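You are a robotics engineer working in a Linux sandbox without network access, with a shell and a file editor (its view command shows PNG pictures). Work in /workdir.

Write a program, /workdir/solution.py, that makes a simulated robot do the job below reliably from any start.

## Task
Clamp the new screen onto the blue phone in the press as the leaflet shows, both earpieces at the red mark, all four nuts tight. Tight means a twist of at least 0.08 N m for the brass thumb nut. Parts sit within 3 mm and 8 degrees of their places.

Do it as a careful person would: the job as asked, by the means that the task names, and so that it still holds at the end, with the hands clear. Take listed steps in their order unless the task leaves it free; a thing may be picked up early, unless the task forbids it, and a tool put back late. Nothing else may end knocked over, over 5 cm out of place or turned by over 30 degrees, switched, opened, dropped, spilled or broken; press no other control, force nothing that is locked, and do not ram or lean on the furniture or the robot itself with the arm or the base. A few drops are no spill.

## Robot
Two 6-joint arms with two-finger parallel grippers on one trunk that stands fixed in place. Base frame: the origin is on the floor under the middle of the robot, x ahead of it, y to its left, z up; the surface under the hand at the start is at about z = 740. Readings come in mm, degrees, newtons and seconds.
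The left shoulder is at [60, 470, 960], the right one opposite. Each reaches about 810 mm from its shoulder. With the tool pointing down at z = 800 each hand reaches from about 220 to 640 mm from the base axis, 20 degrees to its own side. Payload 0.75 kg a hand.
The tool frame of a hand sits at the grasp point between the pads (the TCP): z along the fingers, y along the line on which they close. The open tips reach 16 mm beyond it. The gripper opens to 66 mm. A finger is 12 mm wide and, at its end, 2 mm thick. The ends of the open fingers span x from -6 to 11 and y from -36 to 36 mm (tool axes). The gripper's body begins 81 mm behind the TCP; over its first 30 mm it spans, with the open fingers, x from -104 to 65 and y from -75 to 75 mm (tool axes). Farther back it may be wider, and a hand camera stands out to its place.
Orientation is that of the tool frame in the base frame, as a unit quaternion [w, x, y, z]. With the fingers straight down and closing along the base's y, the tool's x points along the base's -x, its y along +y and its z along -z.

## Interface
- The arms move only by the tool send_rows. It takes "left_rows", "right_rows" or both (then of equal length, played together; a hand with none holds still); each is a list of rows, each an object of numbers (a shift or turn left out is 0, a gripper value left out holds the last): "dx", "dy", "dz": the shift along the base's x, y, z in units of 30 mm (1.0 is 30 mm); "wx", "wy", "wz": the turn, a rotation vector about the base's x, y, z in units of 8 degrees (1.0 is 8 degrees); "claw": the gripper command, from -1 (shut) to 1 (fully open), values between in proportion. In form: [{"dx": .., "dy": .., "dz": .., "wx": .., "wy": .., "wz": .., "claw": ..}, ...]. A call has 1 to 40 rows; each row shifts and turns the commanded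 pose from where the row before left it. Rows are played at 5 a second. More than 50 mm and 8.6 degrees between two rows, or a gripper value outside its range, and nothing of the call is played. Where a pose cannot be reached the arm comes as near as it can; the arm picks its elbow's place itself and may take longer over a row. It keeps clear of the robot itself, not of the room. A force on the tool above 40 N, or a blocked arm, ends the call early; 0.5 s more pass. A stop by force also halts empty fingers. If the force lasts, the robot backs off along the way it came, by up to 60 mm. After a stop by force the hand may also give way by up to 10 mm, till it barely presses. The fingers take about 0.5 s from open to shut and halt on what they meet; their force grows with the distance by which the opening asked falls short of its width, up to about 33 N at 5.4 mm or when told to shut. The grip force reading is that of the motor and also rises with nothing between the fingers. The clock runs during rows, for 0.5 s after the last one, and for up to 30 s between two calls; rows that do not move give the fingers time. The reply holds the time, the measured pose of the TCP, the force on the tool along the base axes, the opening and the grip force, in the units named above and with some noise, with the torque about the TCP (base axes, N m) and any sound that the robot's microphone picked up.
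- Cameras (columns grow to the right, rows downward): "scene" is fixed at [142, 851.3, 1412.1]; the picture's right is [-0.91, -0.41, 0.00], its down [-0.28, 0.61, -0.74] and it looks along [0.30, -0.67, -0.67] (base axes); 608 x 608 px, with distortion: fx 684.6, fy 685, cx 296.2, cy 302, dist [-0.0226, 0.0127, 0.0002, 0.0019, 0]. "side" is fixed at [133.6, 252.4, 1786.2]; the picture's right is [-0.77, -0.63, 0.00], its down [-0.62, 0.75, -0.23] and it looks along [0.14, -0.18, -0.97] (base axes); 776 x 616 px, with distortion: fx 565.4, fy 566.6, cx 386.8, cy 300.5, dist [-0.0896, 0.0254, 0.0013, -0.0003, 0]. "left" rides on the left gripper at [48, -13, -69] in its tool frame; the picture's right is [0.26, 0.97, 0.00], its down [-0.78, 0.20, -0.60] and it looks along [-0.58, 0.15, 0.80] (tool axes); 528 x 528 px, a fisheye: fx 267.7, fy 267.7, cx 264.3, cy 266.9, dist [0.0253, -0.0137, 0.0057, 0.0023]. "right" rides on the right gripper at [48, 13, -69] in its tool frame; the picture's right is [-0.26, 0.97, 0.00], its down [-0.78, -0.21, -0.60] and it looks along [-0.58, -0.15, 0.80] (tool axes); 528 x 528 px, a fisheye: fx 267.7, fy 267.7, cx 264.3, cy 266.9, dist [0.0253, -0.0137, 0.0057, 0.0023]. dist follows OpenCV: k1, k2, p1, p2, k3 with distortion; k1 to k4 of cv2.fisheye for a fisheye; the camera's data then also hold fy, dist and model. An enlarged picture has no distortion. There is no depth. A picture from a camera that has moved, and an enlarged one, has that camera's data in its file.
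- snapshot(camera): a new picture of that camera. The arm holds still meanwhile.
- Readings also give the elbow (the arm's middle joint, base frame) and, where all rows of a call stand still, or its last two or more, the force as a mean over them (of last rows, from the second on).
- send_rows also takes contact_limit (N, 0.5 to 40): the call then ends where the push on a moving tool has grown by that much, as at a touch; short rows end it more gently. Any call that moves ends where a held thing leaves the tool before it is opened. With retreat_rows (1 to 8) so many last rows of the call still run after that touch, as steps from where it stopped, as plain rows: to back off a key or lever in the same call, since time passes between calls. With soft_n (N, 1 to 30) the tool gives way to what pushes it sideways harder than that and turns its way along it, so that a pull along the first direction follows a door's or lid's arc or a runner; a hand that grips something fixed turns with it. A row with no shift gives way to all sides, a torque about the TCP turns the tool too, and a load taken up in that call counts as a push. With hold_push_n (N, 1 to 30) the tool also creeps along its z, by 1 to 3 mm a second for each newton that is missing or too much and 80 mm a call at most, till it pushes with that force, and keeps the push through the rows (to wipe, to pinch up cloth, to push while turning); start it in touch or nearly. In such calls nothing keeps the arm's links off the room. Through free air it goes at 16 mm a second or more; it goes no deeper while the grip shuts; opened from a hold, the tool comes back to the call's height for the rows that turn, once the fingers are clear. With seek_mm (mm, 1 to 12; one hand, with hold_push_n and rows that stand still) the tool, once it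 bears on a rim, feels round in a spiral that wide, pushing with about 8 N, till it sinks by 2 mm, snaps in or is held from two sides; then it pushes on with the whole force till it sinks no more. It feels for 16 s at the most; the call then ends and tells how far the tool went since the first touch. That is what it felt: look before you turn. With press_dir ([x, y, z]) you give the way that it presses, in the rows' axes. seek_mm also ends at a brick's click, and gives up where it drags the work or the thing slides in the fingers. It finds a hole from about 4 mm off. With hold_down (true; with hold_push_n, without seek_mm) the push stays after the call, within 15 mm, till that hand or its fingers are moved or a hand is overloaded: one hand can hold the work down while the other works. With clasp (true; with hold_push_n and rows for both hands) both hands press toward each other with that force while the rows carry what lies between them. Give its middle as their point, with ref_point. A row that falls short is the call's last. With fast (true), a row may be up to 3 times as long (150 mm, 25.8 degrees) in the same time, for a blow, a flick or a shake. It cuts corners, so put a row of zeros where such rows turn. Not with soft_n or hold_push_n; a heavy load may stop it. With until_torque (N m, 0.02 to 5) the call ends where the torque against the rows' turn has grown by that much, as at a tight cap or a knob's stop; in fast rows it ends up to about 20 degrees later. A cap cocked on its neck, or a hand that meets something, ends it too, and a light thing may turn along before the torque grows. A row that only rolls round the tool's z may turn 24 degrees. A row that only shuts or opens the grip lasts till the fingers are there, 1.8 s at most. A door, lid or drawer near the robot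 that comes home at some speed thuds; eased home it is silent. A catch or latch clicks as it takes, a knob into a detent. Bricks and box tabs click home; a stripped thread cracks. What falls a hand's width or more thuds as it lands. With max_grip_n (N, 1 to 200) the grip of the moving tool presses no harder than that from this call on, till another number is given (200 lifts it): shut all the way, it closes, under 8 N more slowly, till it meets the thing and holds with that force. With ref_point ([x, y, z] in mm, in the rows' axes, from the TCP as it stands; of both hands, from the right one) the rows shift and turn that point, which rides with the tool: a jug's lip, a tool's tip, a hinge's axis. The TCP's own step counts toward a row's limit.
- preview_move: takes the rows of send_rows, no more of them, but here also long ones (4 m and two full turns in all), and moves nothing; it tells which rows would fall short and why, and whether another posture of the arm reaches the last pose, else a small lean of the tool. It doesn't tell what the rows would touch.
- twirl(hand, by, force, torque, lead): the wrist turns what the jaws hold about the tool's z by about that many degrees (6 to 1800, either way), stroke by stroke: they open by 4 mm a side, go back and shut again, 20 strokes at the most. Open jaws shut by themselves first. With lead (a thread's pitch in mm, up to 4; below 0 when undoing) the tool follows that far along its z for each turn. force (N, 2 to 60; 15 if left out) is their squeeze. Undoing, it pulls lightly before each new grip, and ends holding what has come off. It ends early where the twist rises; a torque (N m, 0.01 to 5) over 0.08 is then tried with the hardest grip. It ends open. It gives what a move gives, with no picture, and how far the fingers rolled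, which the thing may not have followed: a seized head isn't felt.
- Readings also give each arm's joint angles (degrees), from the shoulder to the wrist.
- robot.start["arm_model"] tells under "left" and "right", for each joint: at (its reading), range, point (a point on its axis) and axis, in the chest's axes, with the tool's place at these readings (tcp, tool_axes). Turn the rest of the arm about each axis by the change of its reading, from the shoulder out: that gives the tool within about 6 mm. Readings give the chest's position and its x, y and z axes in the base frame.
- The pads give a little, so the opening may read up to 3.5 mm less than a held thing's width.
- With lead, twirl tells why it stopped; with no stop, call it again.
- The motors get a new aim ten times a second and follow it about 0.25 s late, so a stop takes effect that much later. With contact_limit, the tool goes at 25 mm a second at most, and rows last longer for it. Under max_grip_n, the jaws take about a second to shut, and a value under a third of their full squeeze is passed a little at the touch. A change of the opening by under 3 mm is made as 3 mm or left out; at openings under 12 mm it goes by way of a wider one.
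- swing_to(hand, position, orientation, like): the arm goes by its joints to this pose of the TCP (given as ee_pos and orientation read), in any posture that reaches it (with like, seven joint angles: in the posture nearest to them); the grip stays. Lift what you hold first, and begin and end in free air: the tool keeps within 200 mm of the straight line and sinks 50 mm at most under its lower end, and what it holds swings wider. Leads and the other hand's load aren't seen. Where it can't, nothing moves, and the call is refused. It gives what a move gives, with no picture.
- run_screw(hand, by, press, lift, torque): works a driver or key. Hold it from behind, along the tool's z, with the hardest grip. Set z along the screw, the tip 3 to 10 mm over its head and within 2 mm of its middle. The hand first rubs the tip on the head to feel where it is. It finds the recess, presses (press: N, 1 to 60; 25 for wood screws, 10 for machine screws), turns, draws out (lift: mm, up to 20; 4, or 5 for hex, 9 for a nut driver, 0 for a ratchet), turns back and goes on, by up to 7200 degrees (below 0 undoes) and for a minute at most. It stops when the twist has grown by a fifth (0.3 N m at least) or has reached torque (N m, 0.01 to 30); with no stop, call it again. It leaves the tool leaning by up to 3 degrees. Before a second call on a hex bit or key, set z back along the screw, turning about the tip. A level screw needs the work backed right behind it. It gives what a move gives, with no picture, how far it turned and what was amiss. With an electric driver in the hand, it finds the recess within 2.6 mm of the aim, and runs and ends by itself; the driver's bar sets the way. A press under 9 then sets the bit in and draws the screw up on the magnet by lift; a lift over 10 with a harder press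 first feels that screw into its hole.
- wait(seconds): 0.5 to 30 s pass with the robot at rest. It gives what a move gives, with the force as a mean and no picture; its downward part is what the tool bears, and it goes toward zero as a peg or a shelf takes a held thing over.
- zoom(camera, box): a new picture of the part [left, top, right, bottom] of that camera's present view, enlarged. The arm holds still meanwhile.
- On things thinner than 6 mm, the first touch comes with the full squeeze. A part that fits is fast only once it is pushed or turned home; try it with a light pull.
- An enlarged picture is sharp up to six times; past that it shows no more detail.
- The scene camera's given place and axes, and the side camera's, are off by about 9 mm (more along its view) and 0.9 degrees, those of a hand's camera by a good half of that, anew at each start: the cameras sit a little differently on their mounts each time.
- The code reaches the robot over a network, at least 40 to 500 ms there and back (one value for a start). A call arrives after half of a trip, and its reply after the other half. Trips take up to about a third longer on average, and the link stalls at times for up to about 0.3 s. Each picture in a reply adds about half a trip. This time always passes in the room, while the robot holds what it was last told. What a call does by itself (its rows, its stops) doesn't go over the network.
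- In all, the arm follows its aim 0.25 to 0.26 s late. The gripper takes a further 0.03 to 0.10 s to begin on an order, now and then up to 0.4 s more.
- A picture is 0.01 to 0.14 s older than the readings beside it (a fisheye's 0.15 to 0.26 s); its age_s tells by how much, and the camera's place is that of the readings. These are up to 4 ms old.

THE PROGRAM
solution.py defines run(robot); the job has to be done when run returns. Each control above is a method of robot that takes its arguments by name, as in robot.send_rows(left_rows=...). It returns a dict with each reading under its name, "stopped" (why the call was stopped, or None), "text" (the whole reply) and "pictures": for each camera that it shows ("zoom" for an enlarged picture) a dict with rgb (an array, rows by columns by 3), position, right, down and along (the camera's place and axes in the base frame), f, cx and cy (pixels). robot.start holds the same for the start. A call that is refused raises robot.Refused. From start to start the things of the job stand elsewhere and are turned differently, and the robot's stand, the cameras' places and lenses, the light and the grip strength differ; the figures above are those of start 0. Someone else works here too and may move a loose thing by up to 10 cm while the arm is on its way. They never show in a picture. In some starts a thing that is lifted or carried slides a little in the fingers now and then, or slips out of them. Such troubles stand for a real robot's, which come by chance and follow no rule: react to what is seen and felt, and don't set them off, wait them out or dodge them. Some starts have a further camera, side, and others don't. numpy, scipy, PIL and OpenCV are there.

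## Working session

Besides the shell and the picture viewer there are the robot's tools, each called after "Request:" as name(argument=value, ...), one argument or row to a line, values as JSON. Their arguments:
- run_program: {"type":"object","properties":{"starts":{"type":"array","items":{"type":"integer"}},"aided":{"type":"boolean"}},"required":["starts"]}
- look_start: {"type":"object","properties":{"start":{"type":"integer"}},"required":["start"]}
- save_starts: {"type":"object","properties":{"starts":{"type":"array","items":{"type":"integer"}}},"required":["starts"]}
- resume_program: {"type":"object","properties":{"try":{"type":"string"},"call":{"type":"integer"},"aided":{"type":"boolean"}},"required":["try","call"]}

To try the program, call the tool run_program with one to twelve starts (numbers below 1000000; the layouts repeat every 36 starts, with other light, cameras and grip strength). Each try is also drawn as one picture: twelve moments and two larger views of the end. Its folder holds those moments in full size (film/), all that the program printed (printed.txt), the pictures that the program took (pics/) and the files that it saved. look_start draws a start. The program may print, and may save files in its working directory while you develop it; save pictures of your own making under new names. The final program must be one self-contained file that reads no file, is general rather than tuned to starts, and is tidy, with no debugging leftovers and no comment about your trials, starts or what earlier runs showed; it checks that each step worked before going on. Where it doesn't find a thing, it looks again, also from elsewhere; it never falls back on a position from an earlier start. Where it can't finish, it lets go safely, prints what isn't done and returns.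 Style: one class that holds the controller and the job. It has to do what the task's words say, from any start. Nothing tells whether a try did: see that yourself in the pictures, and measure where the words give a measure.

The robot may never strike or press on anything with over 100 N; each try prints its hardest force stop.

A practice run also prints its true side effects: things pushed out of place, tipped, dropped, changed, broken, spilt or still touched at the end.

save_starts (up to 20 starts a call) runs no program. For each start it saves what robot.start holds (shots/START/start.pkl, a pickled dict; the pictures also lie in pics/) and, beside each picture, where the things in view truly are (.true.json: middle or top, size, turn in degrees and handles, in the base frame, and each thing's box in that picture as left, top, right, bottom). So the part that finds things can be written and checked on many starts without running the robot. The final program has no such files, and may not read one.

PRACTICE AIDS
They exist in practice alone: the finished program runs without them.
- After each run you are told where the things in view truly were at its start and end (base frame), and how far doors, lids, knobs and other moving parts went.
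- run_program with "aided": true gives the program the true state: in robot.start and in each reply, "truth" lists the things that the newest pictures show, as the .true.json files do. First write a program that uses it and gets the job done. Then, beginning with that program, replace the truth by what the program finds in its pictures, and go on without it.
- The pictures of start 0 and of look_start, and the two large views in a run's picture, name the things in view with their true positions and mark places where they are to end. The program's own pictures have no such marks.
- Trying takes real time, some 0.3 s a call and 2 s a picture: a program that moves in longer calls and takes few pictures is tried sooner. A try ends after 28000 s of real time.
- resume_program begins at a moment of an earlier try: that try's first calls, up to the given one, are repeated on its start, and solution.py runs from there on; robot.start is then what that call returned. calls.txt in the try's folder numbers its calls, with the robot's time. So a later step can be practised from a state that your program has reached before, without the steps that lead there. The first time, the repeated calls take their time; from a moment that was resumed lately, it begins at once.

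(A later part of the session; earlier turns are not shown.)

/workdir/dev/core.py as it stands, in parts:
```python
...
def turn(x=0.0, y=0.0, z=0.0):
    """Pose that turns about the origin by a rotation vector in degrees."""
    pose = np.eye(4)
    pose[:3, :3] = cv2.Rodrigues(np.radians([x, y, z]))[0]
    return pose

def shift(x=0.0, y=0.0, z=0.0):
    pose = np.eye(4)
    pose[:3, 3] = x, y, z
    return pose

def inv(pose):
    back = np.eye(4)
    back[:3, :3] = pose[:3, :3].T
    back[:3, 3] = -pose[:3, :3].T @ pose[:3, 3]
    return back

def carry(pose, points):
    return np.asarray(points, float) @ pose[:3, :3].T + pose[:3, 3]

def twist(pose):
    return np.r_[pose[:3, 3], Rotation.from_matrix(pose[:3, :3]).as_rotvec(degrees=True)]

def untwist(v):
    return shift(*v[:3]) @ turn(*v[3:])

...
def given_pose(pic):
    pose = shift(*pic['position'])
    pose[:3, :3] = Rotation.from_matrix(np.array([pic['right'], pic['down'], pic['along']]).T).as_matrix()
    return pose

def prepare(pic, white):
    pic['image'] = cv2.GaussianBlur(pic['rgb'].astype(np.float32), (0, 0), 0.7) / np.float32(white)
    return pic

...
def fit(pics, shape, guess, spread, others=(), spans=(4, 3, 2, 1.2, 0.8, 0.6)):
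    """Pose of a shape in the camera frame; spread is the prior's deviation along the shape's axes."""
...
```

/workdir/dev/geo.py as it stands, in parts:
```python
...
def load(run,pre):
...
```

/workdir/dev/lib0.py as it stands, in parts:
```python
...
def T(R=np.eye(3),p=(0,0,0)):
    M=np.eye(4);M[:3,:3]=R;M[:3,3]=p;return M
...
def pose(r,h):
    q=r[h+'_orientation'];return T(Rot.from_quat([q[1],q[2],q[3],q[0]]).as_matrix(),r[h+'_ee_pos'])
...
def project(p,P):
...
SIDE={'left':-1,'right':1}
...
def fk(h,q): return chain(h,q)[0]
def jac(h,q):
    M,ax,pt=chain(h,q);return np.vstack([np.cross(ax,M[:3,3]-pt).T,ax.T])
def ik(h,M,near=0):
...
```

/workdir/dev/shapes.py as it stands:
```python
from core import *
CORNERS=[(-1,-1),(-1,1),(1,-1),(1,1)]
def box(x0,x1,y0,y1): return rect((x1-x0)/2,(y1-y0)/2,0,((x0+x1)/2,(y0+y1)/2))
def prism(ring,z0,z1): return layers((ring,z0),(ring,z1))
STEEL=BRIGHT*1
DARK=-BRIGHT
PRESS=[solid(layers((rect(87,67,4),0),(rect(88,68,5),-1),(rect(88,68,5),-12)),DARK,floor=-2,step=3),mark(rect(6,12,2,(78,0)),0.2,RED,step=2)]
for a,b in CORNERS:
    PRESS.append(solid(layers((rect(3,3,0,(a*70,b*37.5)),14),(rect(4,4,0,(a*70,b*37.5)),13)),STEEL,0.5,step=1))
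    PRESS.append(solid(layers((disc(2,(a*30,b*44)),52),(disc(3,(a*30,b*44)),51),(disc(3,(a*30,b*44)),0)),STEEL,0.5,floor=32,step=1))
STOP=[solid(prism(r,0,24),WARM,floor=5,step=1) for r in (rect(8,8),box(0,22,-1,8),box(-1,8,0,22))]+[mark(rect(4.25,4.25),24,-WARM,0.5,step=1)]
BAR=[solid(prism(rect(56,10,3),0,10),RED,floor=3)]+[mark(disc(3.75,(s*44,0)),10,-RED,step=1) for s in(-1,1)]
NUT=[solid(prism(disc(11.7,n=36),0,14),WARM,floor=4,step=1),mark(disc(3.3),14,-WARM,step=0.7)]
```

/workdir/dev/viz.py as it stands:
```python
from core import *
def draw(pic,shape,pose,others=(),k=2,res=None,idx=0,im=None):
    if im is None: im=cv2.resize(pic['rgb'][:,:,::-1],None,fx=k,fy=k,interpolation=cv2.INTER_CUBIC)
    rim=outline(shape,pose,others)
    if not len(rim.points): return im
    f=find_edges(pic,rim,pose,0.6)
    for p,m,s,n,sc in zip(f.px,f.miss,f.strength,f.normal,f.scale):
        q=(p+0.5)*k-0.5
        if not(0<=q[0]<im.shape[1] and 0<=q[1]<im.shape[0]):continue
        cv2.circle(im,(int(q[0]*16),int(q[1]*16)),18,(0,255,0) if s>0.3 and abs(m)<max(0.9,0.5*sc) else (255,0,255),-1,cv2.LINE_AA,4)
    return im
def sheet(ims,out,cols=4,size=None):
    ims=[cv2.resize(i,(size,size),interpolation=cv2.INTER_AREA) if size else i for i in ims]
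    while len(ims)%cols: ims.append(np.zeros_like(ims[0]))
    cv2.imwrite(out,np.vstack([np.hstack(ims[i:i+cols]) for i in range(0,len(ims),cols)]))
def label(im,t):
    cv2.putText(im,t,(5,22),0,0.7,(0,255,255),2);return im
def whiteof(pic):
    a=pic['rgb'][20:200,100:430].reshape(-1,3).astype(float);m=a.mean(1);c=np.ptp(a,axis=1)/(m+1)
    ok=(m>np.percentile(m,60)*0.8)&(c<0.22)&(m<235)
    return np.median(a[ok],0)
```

View /tmp/a.png

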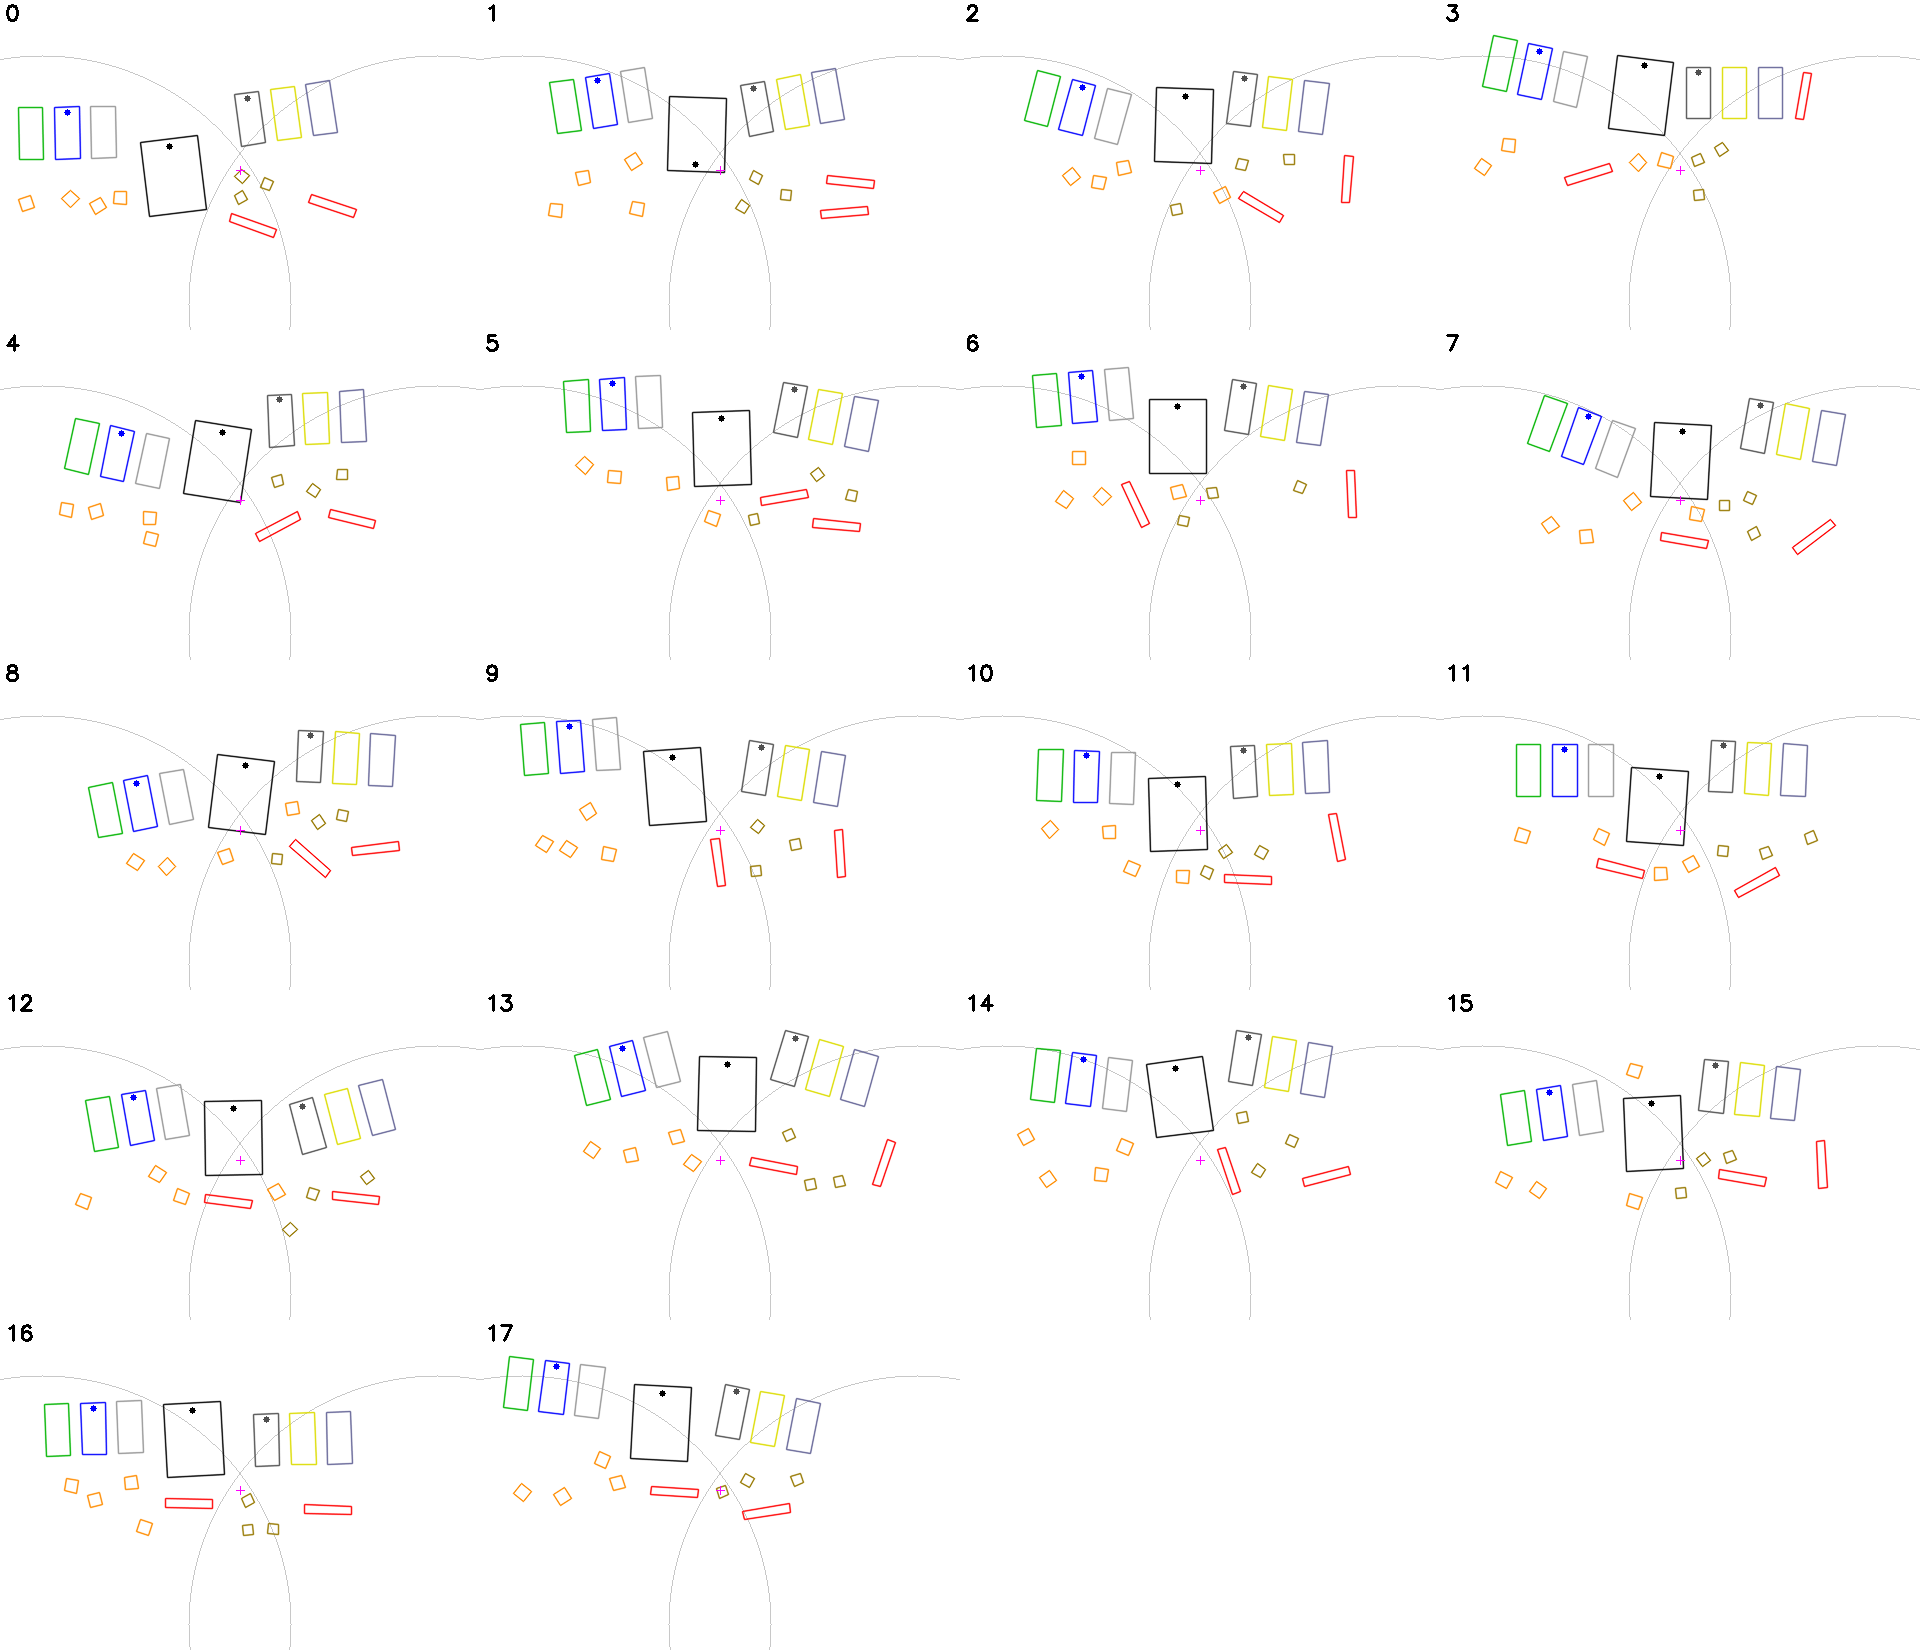

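```bash
cd /workdir; cat > /tmp/k5.py <<'E'
import sys; sys.path.insert(0,'/workdir/dev')
from geo import *
import lib0
D=pickle.load(open('/tmp/k1.pkl','rb'))
for run,R in D.items():
  for h in('left','right'):
    V=[v for v in R if v['h']==h]
    m=np.array([(inv(v['M'])@v['C'])[:3,3] for v in V])
    A=np.vstack([np.c_[np.eye(3),v['M'][:3,:3].T] for v in V]);x=np.linalg.lstsq(A,m.ravel(),rcond=None)[0]
    print(run,h,x,(A@x-m.ravel()).reshape(-1,3).std(0))
    if h=='left' and run=='005_start10':
        for v,a in zip(V,m): print(v['q'],a,v['M'][:3,:3]@(a-m.mean(0)))
for n in range(18):
    s=pickle.load(open(f'/workdir/shots/{n}/start.pkl','rb'))
    print(n,[twist(inv(lib0.pose(s,h))@given_pose(s['pictures'][h])) for h in('left','right')],s['pictures']['left']['f'],s['pictures']['right']['f'],s['chest position'])
E
python3 /tmp/k5.py
```

```text
005_start10 left [ 47.71 -12.64 -69.12   0.7   -0.61  -0.22] [0.17 0.15 0.16]
[55.7 29.2 87.  -1.3 71.2 57.7] [ 46.97 -13.11 -69.11] [ 0.48 -0.29  0.1 ]
[50.9 29.3 84.1 -6.2 69.1 -8.2] [ 46.67 -12.13 -68.66] [ 1.   -0.31 -0.26]
[40.1 41.4 59.2 16.4 82.7 39.3] [ 47.   -13.47 -68.91] [ 0.46 -0.63 -0.02]
[  37.1   41.4   62.2   15.1   80.2 -131.6] [ 48.33 -11.74 -69.16] [ 1.17 -0.8   0.11]
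[ 45.8  52.5  34.8  10.7 101.5  58.7] [ 47.09 -13.57 -68.92] [ 0.47 -0.66 -0.14]
[ 45.5  49.5  42.1  -1.3  96.7 164. ] [ 48.82 -12.86 -69.06] [ 0.69 -1.2  -0.09]
[43.2 32.2 79.4  9.3 69.1 -7.4] [ 46.87 -12.39 -68.95] [ 0.7  -0.12 -0.06]
[  48.3   48.    52.3   -8.7   93.2 -132.2] [ 48.31 -12.07 -69.55] [ 0.88 -0.91  0.33]
[45.9 46.9 54.2  7.9 78.3 67.7] [ 47.49 -13.52 -68.68] [ 0.21 -0.69 -0.21]
[57.1 51.8 37.   3.7 96.5 88.1] [ 47.42 -13.67 -69.24] [ 0.48 -0.73  0.21]
[ 52.7  44.6  52.6  15.2  85.3 107.5] [ 47.69 -13.74 -68.84] [ 0.59 -0.73 -0.16]
[ 53.5  53.5  43.3  -2.7  85.6 122.1] [ 47.9  -13.6  -68.86] [ 0.55 -0.71 -0.13]
[53.2 30.8 82.8  3.  68.2 52.7] [ 47.06 -13.23 -68.83] [ 0.37 -0.4  -0.14]
[ 36.3  30.8  75.6   7.9  77.2 -73.2] [ 47.44 -11.88 -68.97] [ 0.9  -0.29 -0.07]
[52.8 35.5 77.  -3.1 63.2 39.6] [ 46.93 -12.94 -68.67] [ 0.49 -0.25 -0.23]
[ 57.4  42.4  62.3  -6.5  74.5 148.4] [ 48.3  -13.03 -69.  ] [ 0.2  -0.87  0.03]
[ 49.6  33.3  70.9   3.   66.6 108.7] [ 48.11 -13.54 -68.91] [ 0.29 -0.93  0.12]
[49.5 35.8 76.5  1.8 76.4 -0.5] [ 46.53 -12.37 -69.13] [ 0.95 -0.41  0.03]
[48.8 35.9 69.8  6.5 66.   1.3] [ 46.95 -12.52 -68.97] [ 0.56 -0.12  0.06]
[  55.2   56.3   30.4  -15.6  102.2 -114.4] [ 48.12 -12.16 -69.06] [ 0.8  -0.53  0.07]
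[47.1 38.4 72.4 -0.2 72.6  5.3] [ 46.49 -12.65 -68.88] [ 0.82 -0.5  -0.12]
[ 47.6  55.2  40.1  -2.4  91.2 -89.2] [ 48.07 -11.86 -69.04] [ 1.12 -0.28  0.01]
[46.5 47.3 47.2  1.4 86.9 20.6] [ 47.21 -12.75 -68.78] [ 0.23 -0.03 -0.18]
[53.8 34.5 79.  -0.4 66.8 28.4] [ 46.7  -13.08 -68.92] [ 0.55 -0.54 -0.03]
[44.8 35.5 70.9  1.  74.7 10.7] [ 46.62 -12.72 -68.67] [ 0.73 -0.37 -0.3 ]
[ 53.6  35.8  75.1   2.3  65.2 169.9] [ 48.3  -12.87 -68.88] [ 0.44 -0.75 -0.01]
005_start10 right [ 47.83  12.63 -69.01  -0.47   0.44   1.26] [0.17 0.14 0.15]
005_start12 left [ 47.81 -12.72 -69.53   0.02   0.71  -0.56] [0.12 0.15 0.16]
005_start12 right [ 45.68  12.08 -66.43   0.1   -0.52   0.61] [0.15 0.16 0.17]
0 [array([ 47.83, -12.1 , -69.17, -31.15, -23.86,  72.5 ]), array([ 47.55,  11.57, -70.28, -25.63, -33.22, 100.85])] 267.7 267.7 [0.1, -0.2, 960.1]
1 [array([ 48.32, -12.28, -69.13, -31.23, -24.04,  72.2 ]), array([ 47.71,  12.46, -70.04, -25.75, -33.45, 100.69])] 267.7 267.7 [-0.0, 0.1, 960.0]
2 [array([ 47.17, -12.69, -68.65, -31.09, -23.97,  72.46]), array([ 48.25,  12.38, -70.28, -25.68, -33.28, 100.87])] 267.7 267.7 [0.0, 0.1, 960.0]
3 [array([ 47.26, -13.12, -69.04, -31.21, -24.06,  72.35]), array([ 48.21,  12.86, -70.14, -25.87, -33.34, 100.65])] 267.7 267.7 [-0.2, -0.0, 960.0]
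4 [array([ 48.47, -12.79, -68.73, -31.1 , -23.99,  72.4 ]), array([ 48.08,  13.12, -69.42, -25.57, -33.45, 100.8 ])] 267.7 267.7 [0.1, 0.1, 959.9]
5 [array([ 47.41, -13.  , -68.9 , -31.16, -23.91,  72.44]), array([ 48.17,  12.8 , -70.21, -25.65, -33.36, 100.88])] 267.7 267.7 [0.2, -0.2, 959.9]
6 [array([ 47.31, -13.24, -68.89, -31.17, -23.94,  72.46]), array([ 48.07,  12.61, -70.02, -25.62, -33.32, 100.81])] 267.7 267.7 [0.1, -0.1, 959.9]
7 [array([ 47.97, -11.91, -68.97, -31.1 , -24.04,  72.46]), array([ 47.79,  12.15, -69.98, -25.7 , -33.41, 100.86])] 267.7 267.7 [-0.0, -0.1, 959.9]
8 [array([ 47.04, -13.01, -69.12, -30.98, -24.05,  72.48]), array([ 48.37,  12.85, -70.09, -25.66, -33.49, 100.83])] 267.7 267.7 [-0.1, 0.1, 960.0]
9 [array([ 48.38, -12.19, -69.04, -31.06, -24.03,  72.41]), array([ 47.33,  12.32, -70.18, -25.64, -33.43, 100.76])] 267.7 267.7 [-0.1, -0.2, 960.1]
10 [array([ 47.03, -13.5 , -69.01, -31.04, -23.98,  72.44]), array([ 48.33,  13.11, -70.43, -25.71, -33.39, 100.75])] 267.7 267.7 [0.1, -0.2, 959.9]
11 [array([ 48.24, -12.85, -68.77, -31.03, -23.97,  72.54]), array([ 47.08,  12.9 , -70.24, -25.6 , -33.42, 100.87])] 267.7 267.7 [0.1, -0.0, 960.2]
12 [array([ 47.63, -12.1 , -68.98, -31.09, -23.96,  72.42]), array([ 45.63,  11.44, -67.14, -25.66, -33.33, 100.94])] 267.7 267.7 [0.0, 0.2, 960.0]
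13 [array([ 48.39, -13.  , -69.1 , -31.12, -23.9 ,  72.43]), array([ 47.46,  12.88, -70.2 , -25.68, -33.33, 100.89])] 267.7 267.7 [-0.0, -0.0, 960.0]
14 [array([ 47.14, -12.85, -68.77, -31.18, -23.89,  72.39]), array([ 48.31,  12.82, -70.27, -25.68, -33.35, 100.79])] 267.7 267.7 [-0.1, 0.1, 960.1]
15 [array([ 47.52, -12.14, -69.07, -31.03, -24.09,  72.41]), array([ 48.11,  12.47, -69.65, -25.69, -33.54, 100.84])] 267.7 267.7 [0.1, 0.1, 959.9]
16 [array([ 47.34, -13.09, -69.06, -31.1 , -23.97,  72.48]), array([ 48.39,  12.88, -69.99, -25.63, -33.24, 100.92])] 267.7 267.7 [0.2, 0.0, 960.0]
17 [array([ 47.05, -12.72, -68.74, -31.16, -24.05,  72.4 ]), array([ 48.41,  12.48, -70.29, -25.72, -33.38, 100.84])] 267.7 267.7 [0.0, -0.1, 960.0]
```

```bash
cd /workdir; cat > /tmp/k6.py <<'E'
import sys; sys.path.insert(0,'/workdir/dev')
from geo import *
import lib0
from scipy.optimize import least_squares
D=pickle.load(open('/tmp/k1.pkl','rb'));out={}
for run,R in D.items():
  for h in('left','right'):
    V=[v for v in R if v['h']==h]
    for v in V:
        v['qq']=lib0.ik(h,v['M']);v['qq']+=360*np.round((v['q']-v['qq'])/360);v['mount']=inv(v['M'])@v['C']
    mount=shift(47.8,12.68*lib0.SIDE[h],-69.05)@(turn(-31.12,-23.97,72.44) if h=='left' else turn(-25.67,-33.37,100.83))
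    def res(x):
        out=[]
        for v in V:
            C=lib0.fk(h,v['qq']+x[:6])@mount@untwist(x[6:12])
            W=v['W']@untwist(x[12:18])
            out.append(twist(inv(v['obs'])@inv(C)@W))
        return np.array(out)
    pri=np.r_[1.5,1,1,3,3,3,4,4,10,.5,.5,.5,1,1,1,.2,.2,.5]
    s=least_squares(lambda x:np.r_[(res(x)/[.25,.25,.3,.2,.2,.1]).ravel(),x/pri],np.zeros(18),loss='soft_l1')
    x=s.x;sd=np.sqrt(np.diag(np.linalg.inv(s.jac.T@s.jac)))
    print(run,h,'rms',res(x).std(0),'\n  ',x,'\n  ',sd);out[run,h]=(x[:6],mount@untwist(x[6:12]))
pickle.dump(out,open('/tmp/cal.pkl','wb'))
L=pickle.load(open('runs/006_start10/log.pkl','rb'));ims=[]
for h in('left','right'):
  for c in ('1.0','0.0','-1.0'):
    e=[e for e in L if e['tag']==h[0]+'fz'+c][0];p=e['pic'];w=e['r'][h+'_width']/2
    im=cv2.resize(((p['rgb'][:,:,::-1]/255.)**0.5*255).astype(np.uint8),None,fx=1.25,fy=1.25,interpolation=cv2.INTER_CUBIC);Ci=inv(out['005_start10',h][1])
    for s in(-1,1):
        for x_,col in((-6,(255,0,0)),(0,(0,255,0)),(6,(0,0,255))):
            for z in (16,11,6,0,-10):
                u=(project(p,carry(Ci,[x_,s*w,z]))+.5)*1.25-.5;cv2.circle(im,(int(u[0]*16),int(u[1]*16)),30,col,-1,cv2.LINE_AA,4)
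    ims.append(im)
sheet(ims,'/tmp/a.png',3)
E
python3 /tmp/k6.py
```

```text
005_start10 left rms [0.26 0.18 0.29 0.2  0.22 0.09] 
   [ 0.97  0.26 -0.18 -1.73 -1.13  4.51  0.28  3.64  3.04 -0.17  0.34  0.12  1.37 -1.22  0.46  0.25 -0.16 -0.31] 
   [0.21 0.14 0.09 0.06 0.09 0.56 0.47 0.34 0.44 0.05 0.34 0.45 1.59 1.29 1.01 0.11 0.1  0.22]
005_start10 right rms [0.23 0.21 0.3  0.27 0.19 0.08] 
   [-1.25  0.23 -0.33  3.87  0.53  2.75 -1.57 -1.22  1.57  0.04 -0.13  0.    0.68  1.71 -0.29 -0.12 -0.03 -0.06] 
   [0.14 0.14 0.14 0.05 0.09 0.51 0.49 0.31 0.36 0.05 0.3  0.41 1.21 1.08 0.97 0.1  0.08 0.15]
005_start12 left rms [0.23 0.23 0.22 0.22 0.19 0.07] 
   [-0.78  0.13 -0.28  1.16  2.06  2.56 -1.16  0.16 -1.48  0.2   0.05 -0.01 -1.94  1.39  0.38  0.17 -0.26  0.77] 
   [0.26 0.13 0.11 0.05 0.1  0.5  0.47 0.34 0.42 0.05 0.3  0.4  2.12 1.66 1.   0.12 0.09 0.27]
005_start12 right rms [0.5  0.23 0.56 0.26 0.27 0.16] 
   [ -0.26   0.35  -0.14   0.82  -0.06  -4.73   0.07   1.17 -12.79   0.42  -0.23  -0.28  -0.04  -0.16   0.26   0.05   0.24   0.23] 
   [0.1  0.13 0.13 0.05 0.09 0.59 0.62 0.31 0.35 0.06 0.35 0.48 0.83 0.73 0.96 0.1  0.09 0.12]
```

View /tmp/a.png

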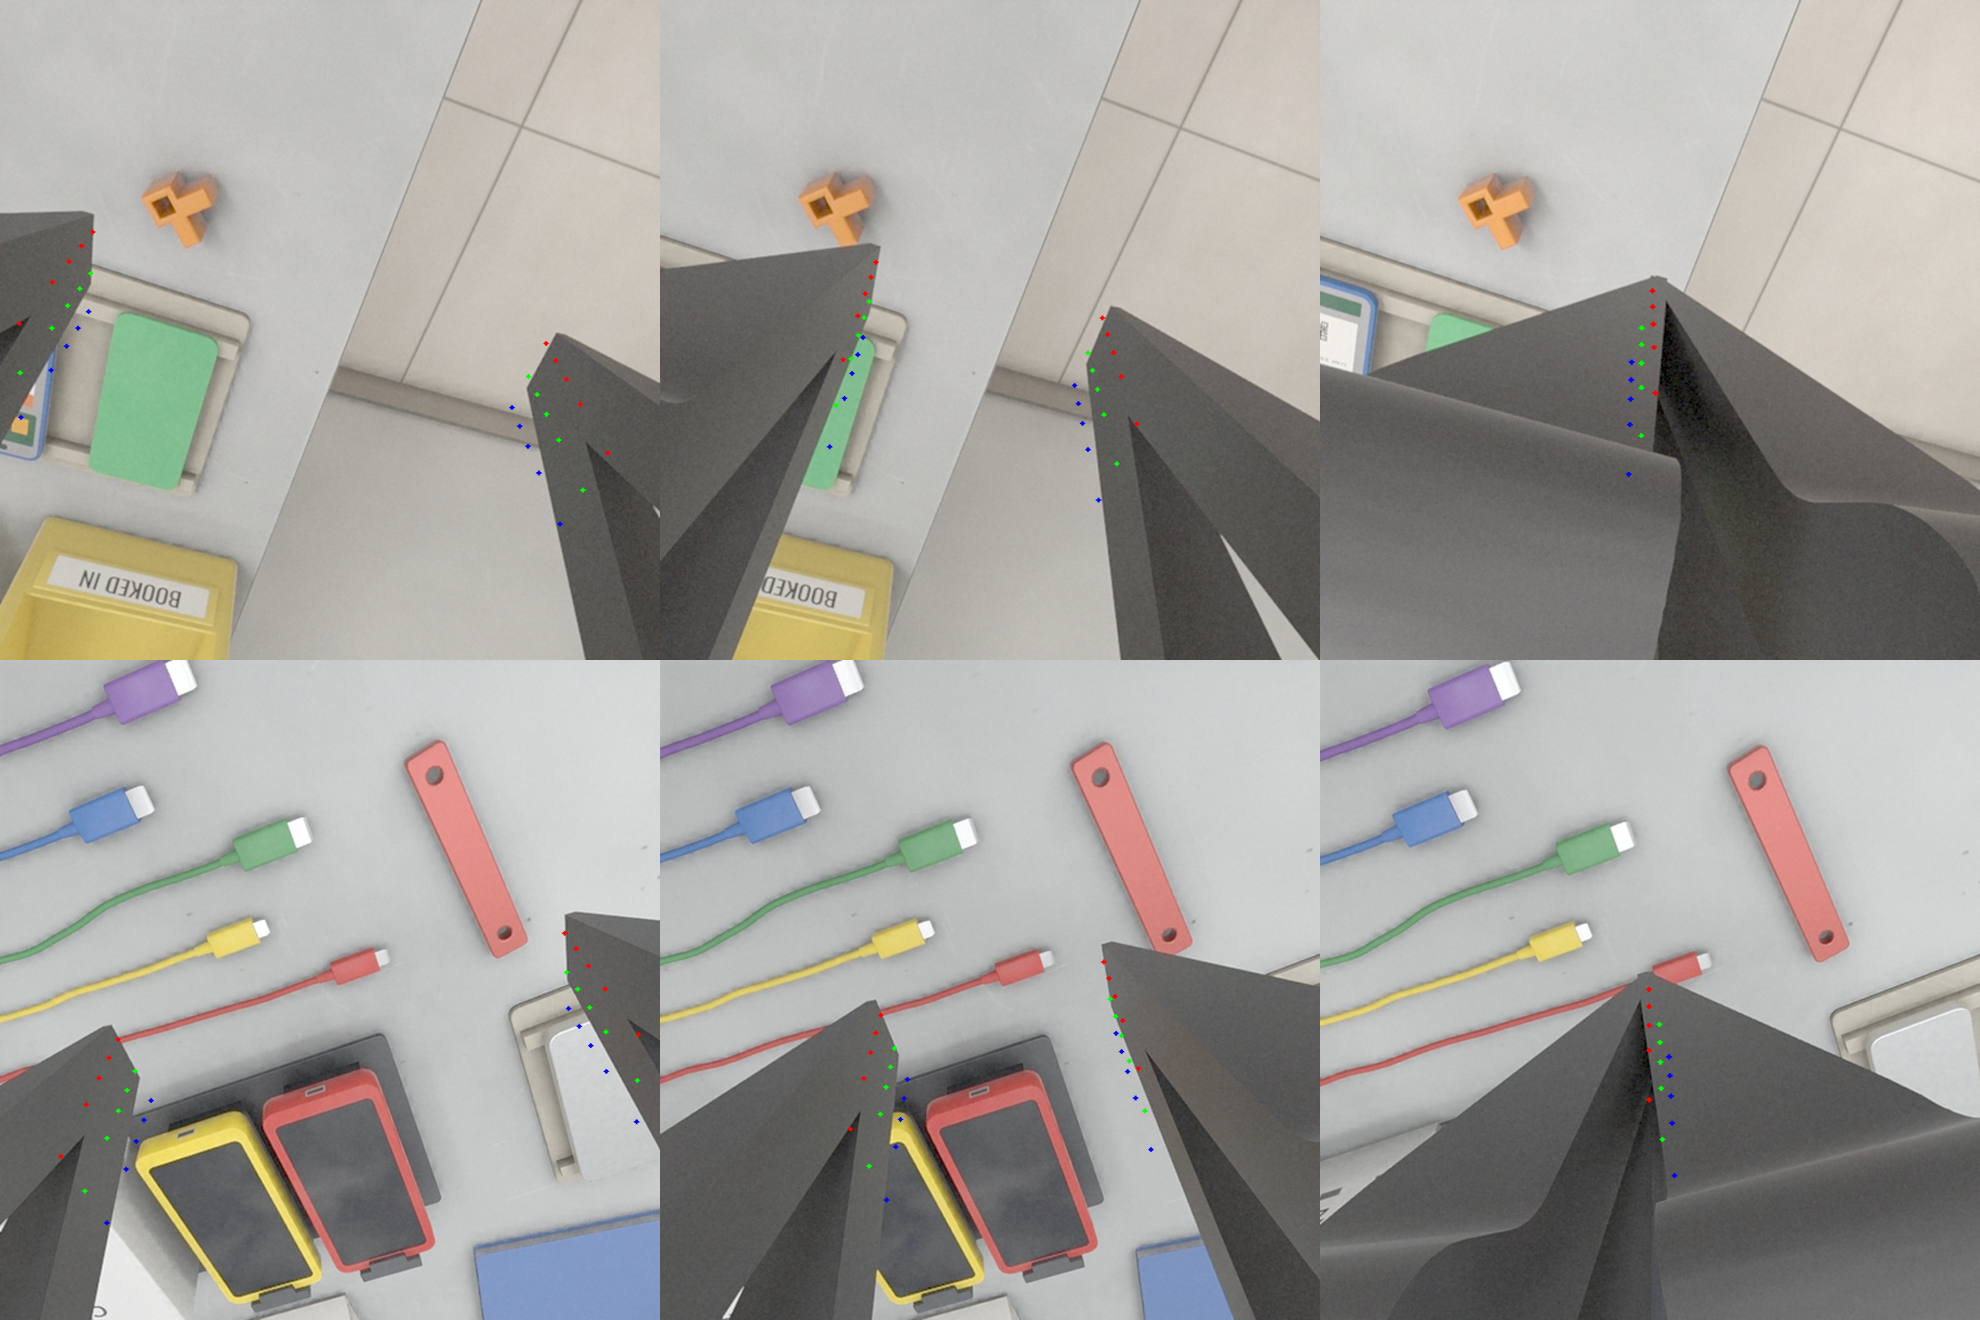

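```bash
cd /workdir; cat > /tmp/k7.py <<'E'
import sys; sys.path.insert(0,'/workdir/dev')
from geo import *
from shapes import *
import lib0
D=pickle.load(open('/tmp/k1.pkl','rb'))
for run,R in D.items():
  L=pickle.load(open(f'/workdir/runs/{run}/log.pkl','rb'))
  for h in('left','right'):
    H=np.zeros((4,4));b=np.zeros(4)
    for e,v in zip(L,R):
        if e['h']!=h: continue
        p=prepare(e['pic'],whiteof(e['pic']));r=fit([p],PRESS,v['obs'],[15,15,15,5,5,5],spans=(2,1.2,0.8,0.6))
        f=r.found[0];d=f.px+.5-[p['cx'],p['cy']];rr=(d**2).sum(1)/p['f']**2
        Dm=np.c_[(d*f.normal).sum(1)/100,f.normal,np.ones(len(d))]
        A=r.rows;w=r.w;C=(Dm.T*w)@A;Hi=np.linalg.inv(r.info);H+=(Dm.T*w)@Dm-C@Hi@C.T;b+=(Dm.T*w)@r.rest-C@Hi@((A.T*w)@r.rest)
    print(run,h,'f%, cx, cy, bloom',np.linalg.solve(H,b),np.sqrt(np.diag(np.linalg.inv(H))))
E
python3 /tmp/k7.py; python3 - <<'E'
import pickle
for n in range(0,18):
    s=pickle.load(open(f'/workdir/shots/{n}/start.pkl','rb'))
    print(n,[(p['f'],p['cx'],p['cy'],p['dist'].tolist()) for p in (s['pictures']['left'],s['pictures']['right'])],s['pictures']['scene']['f'])
E
```

```text
005_start10 left f%, cx, cy, bloom [ 0.3   0.31  2.13 -0.03] [0.18 0.53 0.73 0.01]
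005_start10 right f%, cx, cy, bloom [ 0.43  1.38  2.61 -0.03] [0.19 0.67 0.79 0.01]
005_start12 left f%, cx, cy, bloom [ 0.06  0.61  1.48 -0.02] [0.19 0.56 0.74 0.01]
005_start12 right f%, cx, cy, bloom [ 0.44  0.98  3.41 -0.04] [0.2  0.62 0.83 0.01]
0 [(267.7, 264.3, 266.9, [0.0253, -0.0137, 0.0057, 0.0023]), (267.7, 264.3, 266.9, [0.0253, -0.0137, 0.0057, 0.0023])] 684.6
1 [(267.7, 264.3, 266.9, [0.0253, -0.0137, 0.0057, 0.0023]), (267.7, 264.3, 266.9, [0.0253, -0.0137, 0.0057, 0.0023])] 644.3
2 [(267.7, 264.3, 266.9, [0.0253, -0.0137, 0.0057, 0.0023]), (267.7, 264.3, 266.9, [0.0253, -0.0137, 0.0057, 0.0023])] 627.5
3 [(267.7, 264.3, 266.9, [0.0253, -0.0137, 0.0057, 0.0023]), (267.7, 264.3, 266.9, [0.0253, -0.0137, 0.0057, 0.0023])] 744.4
4 [(267.7, 264.3, 266.9, [0.0253, -0.0137, 0.0057, 0.0023]), (267.7, 264.3, 266.9, [0.0253, -0.0137, 0.0057, 0.0023])] 511.7
5 [(267.7, 264.3, 266.9, [0.0253, -0.0137, 0.0057, 0.0023]), (267.7, 264.3, 266.9, [0.0253, -0.0137, 0.0057, 0.0023])] 698.1
6 [(267.7, 264.3, 266.9, [0.0253, -0.0137, 0.0057, 0.0023]), (267.7, 264.3, 266.9, [0.0253, -0.0137, 0.0057, 0.0023])] 572.2
7 [(267.7, 264.3, 266.9, [0.0253, -0.0137, 0.0057, 0.0023]), (267.7, 264.3, 266.9, [0.0253, -0.0137, 0.0057, 0.0023])] 577.2
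8 [(267.7, 264.3, 266.9, [0.0253, -0.0137, 0.0057, 0.0023]), (267.7, 264.3, 266.9, [0.0253, -0.0137, 0.0057, 0.0023])] 492.6
9 [(267.7, 264.3, 266.9, [0.0253, -0.0137, 0.0057, 0.0023]), (267.7, 264.3, 266.9, [0.0253, -0.0137, 0.0057, 0.0023])] 591.5
10 [(267.7, 264.3, 266.9, [0.0253, -0.0137, 0.0057, 0.0023]), (267.7, 264.3, 266.9, [0.0253, -0.0137, 0.0057, 0.0023])] 515.6
11 [(267.7, 264.3, 266.9, [0.0253, -0.0137, 0.0057, 0.0023]), (267.7, 264.3, 266.9, [0.0253, -0.0137, 0.0057, 0.0023])] 587.7
12 [(267.7, 264.3, 266.9, [0.0253, -0.0137, 0.0057, 0.0023]), (267.7, 264.3, 266.9, [0.0253, -0.0137, 0.0057, 0.0023])] 642.0
13 [(267.7, 264.3, 266.9, [0.0253, -0.0137, 0.0057, 0.0023]), (267.7, 264.3, 266.9, [0.0253, -0.0137, 0.0057, 0.0023])] 798.0
14 [(267.7, 264.3, 266.9, [0.0253, -0.0137, 0.0057, 0.0023]), (267.7, 264.3, 266.9, [0.0253, -0.0137, 0.0057, 0.0023])] 533.2
15 [(267.7, 264.3, 266.9, [0.0253, -0.0137, 0.0057, 0.0023]), (267.7, 264.3, 266.9, [0.0253, -0.0137, 0.0057, 0.0023])] 591.5
16 [(267.7, 264.3, 266.9, [0.0253, -0.0137, 0.0057, 0.0023]), (267.7, 264.3, 266.9, [0.0253, -0.0137, 0.0057, 0.0023])] 551.0
17 [(267.7, 264.3, 266.9, [0.0253, -0.0137, 0.0057, 0.0023]), (267.7, 264.3, 266.9, [0.0253, -0.0137, 0.0057, 0.0023])] 618.2
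```

```bash
cd /workdir; python3 - <<'E'
import pickle,cv2,numpy as np,sys
sys.path.insert(0,'dev')
from viz import *
ims=[]
for h in('left','right'):
  for n in range(0,18):
    s=pickle.load(open(f'/workdir/shots/{n}/start.pkl','rb'))
    im=s['pictures'][h]['rgb'][130:330,130:400,::-1].copy();cv2.drawMarker(im,(45,50 if h=='left' else 125),(0,255,0),0,8);cv2.drawMarker(im,(220,96 if h=='left' else 83),(0,255,0),0,8);ims.append(label(im,f'{h[0]}{n}'))
sheet(ims,'/tmp/a.png',6)
E
```

```text
(no output)
```

View /tmp/a.png

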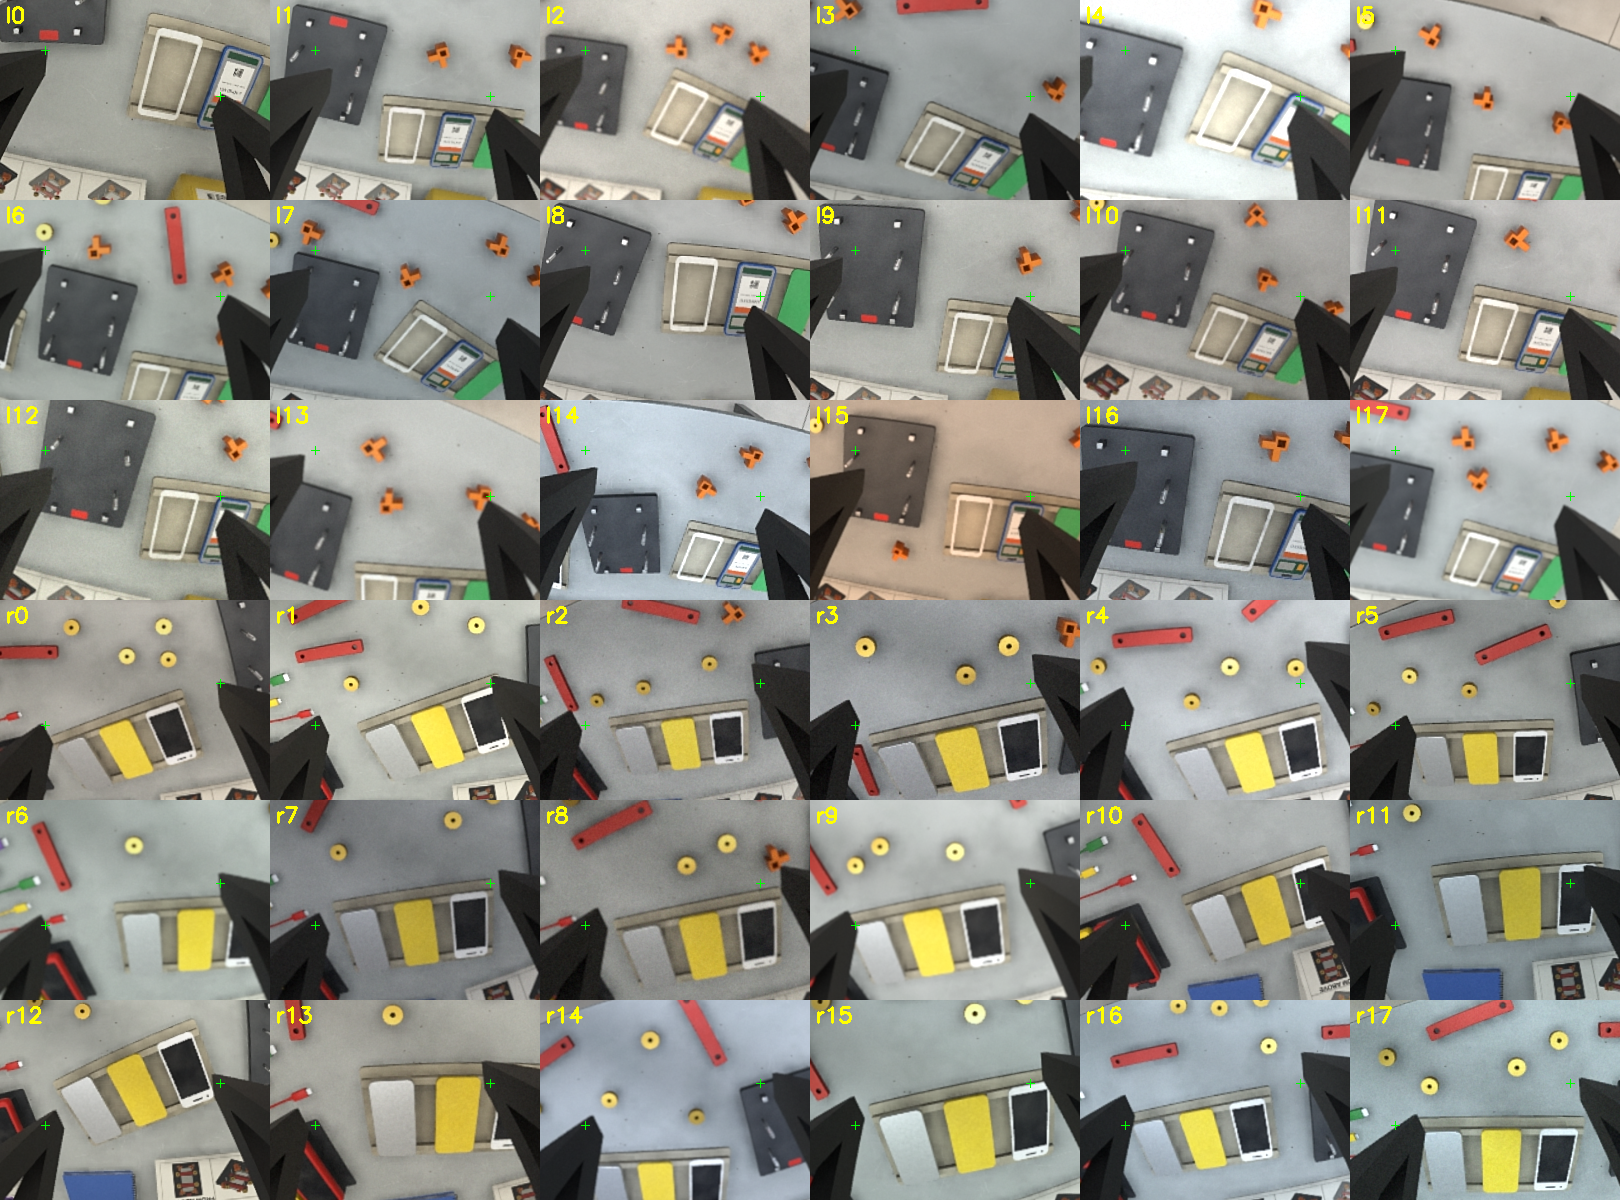

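```bash
cd /workdir; cat >> /tmp/k6.py <<'E'
run,h='005_start12','right'
V=[v for v in D[run] if v['h']==h]
pri=np.r_[1.5,1,1,3,3,3,4,4,10,.5,.5,.5,1,1,1,.2,.2,.5]
for v,r in zip(V,res(x)): print(v['q'],r,round(v['share'],2),np.linalg.norm(v['obs'][:3,3]).round())
E
python3 /tmp/k6.py | tail -26
```

```text
[ 56.1  45.9  56.6 -16.4  74.3  22.9] [ 0.19 -0.29 -0.18  0.07 -0.12 -0.04] 0.65 209.0
[ 51.3  47.2  51.4   9.2  77.8 -15.5] [-0.02 -0.12 -0.11  0.09  0.07  0.  ] 0.64 223.0
[52.4 45.3 54.8  4.8 76.5 80.4] [ 0.08 -0.02 -0.19 -0.02 -0.21 -0.06] 0.69 223.0
[ 55.6  45.2  54.5  -2.5  82.6 -21.3] [-0.06  0.03 -0.04 -0.22  0.32  0.12] 0.6 240.0
[58.1 44.4 64.4 -2.8 78.8 52.4] [ 0.07  0.16 -0.08  0.06  0.02 -0.01] 0.47 225.0
[53.6 46.8 49.4 -2.3 75.3 62.3] [ 0.16  0.06  0.05  0.13 -0.14 -0.07] 0.78 227.0
[53.3 34.2 66.8  1.9 78.3 17.3] [-0.84 -0.23  1.87 -0.38  0.64  0.07] 0.75 289.0
[ 53.3  41.2  54.5 -11.3  91.    6.5] [-0.41  0.41  0.03 -0.07  0.29 -0.08] 0.66 284.0
[50.4 49.3 39.3  9.4 84.6 80.6] [-0.16  0.17 -0.22  0.28 -0.1  -0.04] 0.84 263.0
[ 65.   51.7  48.8 -13.1  70.3 134.7] [-2.06  0.78  1.86  0.93  0.84 -0.74] 0.4 230.0
[ 59.6  52.1  48.7 -15.4  85.   85.7] [ 0.14 -0.27 -0.12 -0.14 -0.05 -0.04] 0.5 190.0
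[  49.7   45.5   51.5    4.1   72.5 -159.2] [ 0.02 -0.11 -0.37  0.36  0.2   0.08] 0.74 230.0
[ 52.4  54.4  35.4   1.8 103.5  47.2] [ 1.03  0.04 -0.79  0.06  0.24 -0.09] 0.57 247.0
[ 50.7  39.6  68.6   0.2  73.5 -25.4] [ 0.18 -0.21  0.51 -0.43 -0.01  0.05] 0.62 240.0
[ 65.2  38.8  74.3 -17.8  64.6  78.1] [-0.04  0.07 -0.1  -0.21 -0.05  0.05] 0.47 235.0
[ 57.4  50.   38.5  -7.3  80.8 -39.8] [ 0.    0.17  0.04 -0.2  -0.05 -0.1 ] 0.83 247.0
[49.5 54.3 44.   5.3 96.9 -7.5] [-0.18  0.04  0.   -0.    0.09  0.15] 0.67 225.0
[49.2 55.5 37.4  1.5 87.  70.6] [-0.    0.08  0.04  0.14 -0.12  0.04] 0.73 198.0
[ 59.   39.5  72.6 -15.   64.3  59.8] [ 0.22 -0.08  0.14  0.05 -0.24 -0.04] 0.54 211.0
[58.8 53.6 39.8  2.7 86.8 37.1] [-0.06  0.36  0.15  0.06 -0.15  0.02] 0.59 240.0
[55.7 45.8 47.6  0.2 84.3 -2.5] [ 0.08 -0.02  0.05  0.07 -0.13 -0.12] 0.72 258.0
[ 60.6  48.3  53.9 -12.4  75.3  79.7] [-0.23 -0.27 -0.24 -0.14 -0.22 -0.03] 0.51 209.0
[49.4 49.  42.4 -3.1 87.7 19.5] [ 0.21  0.15  0.23 -0.34  0.41  0.17] 0.73 246.0
[ 65.7  39.3  71.1 -17.1  66.4  79.3] [ 0.04 -0.05  0.07 -0.02 -0.17  0.03] 0.5 242.0
[46.3 45.  53.5  8.7 67.9 40.4] [-0.17 -0.19  0.17  0.05 -0.13  0.08] 0.81 224.0
[52.9 55.5 40.4 -4.7 85.8 10.6] [ 0.08 -0.1  -0.12  0.03 -0.04  0.08] 0.68 197.0
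```

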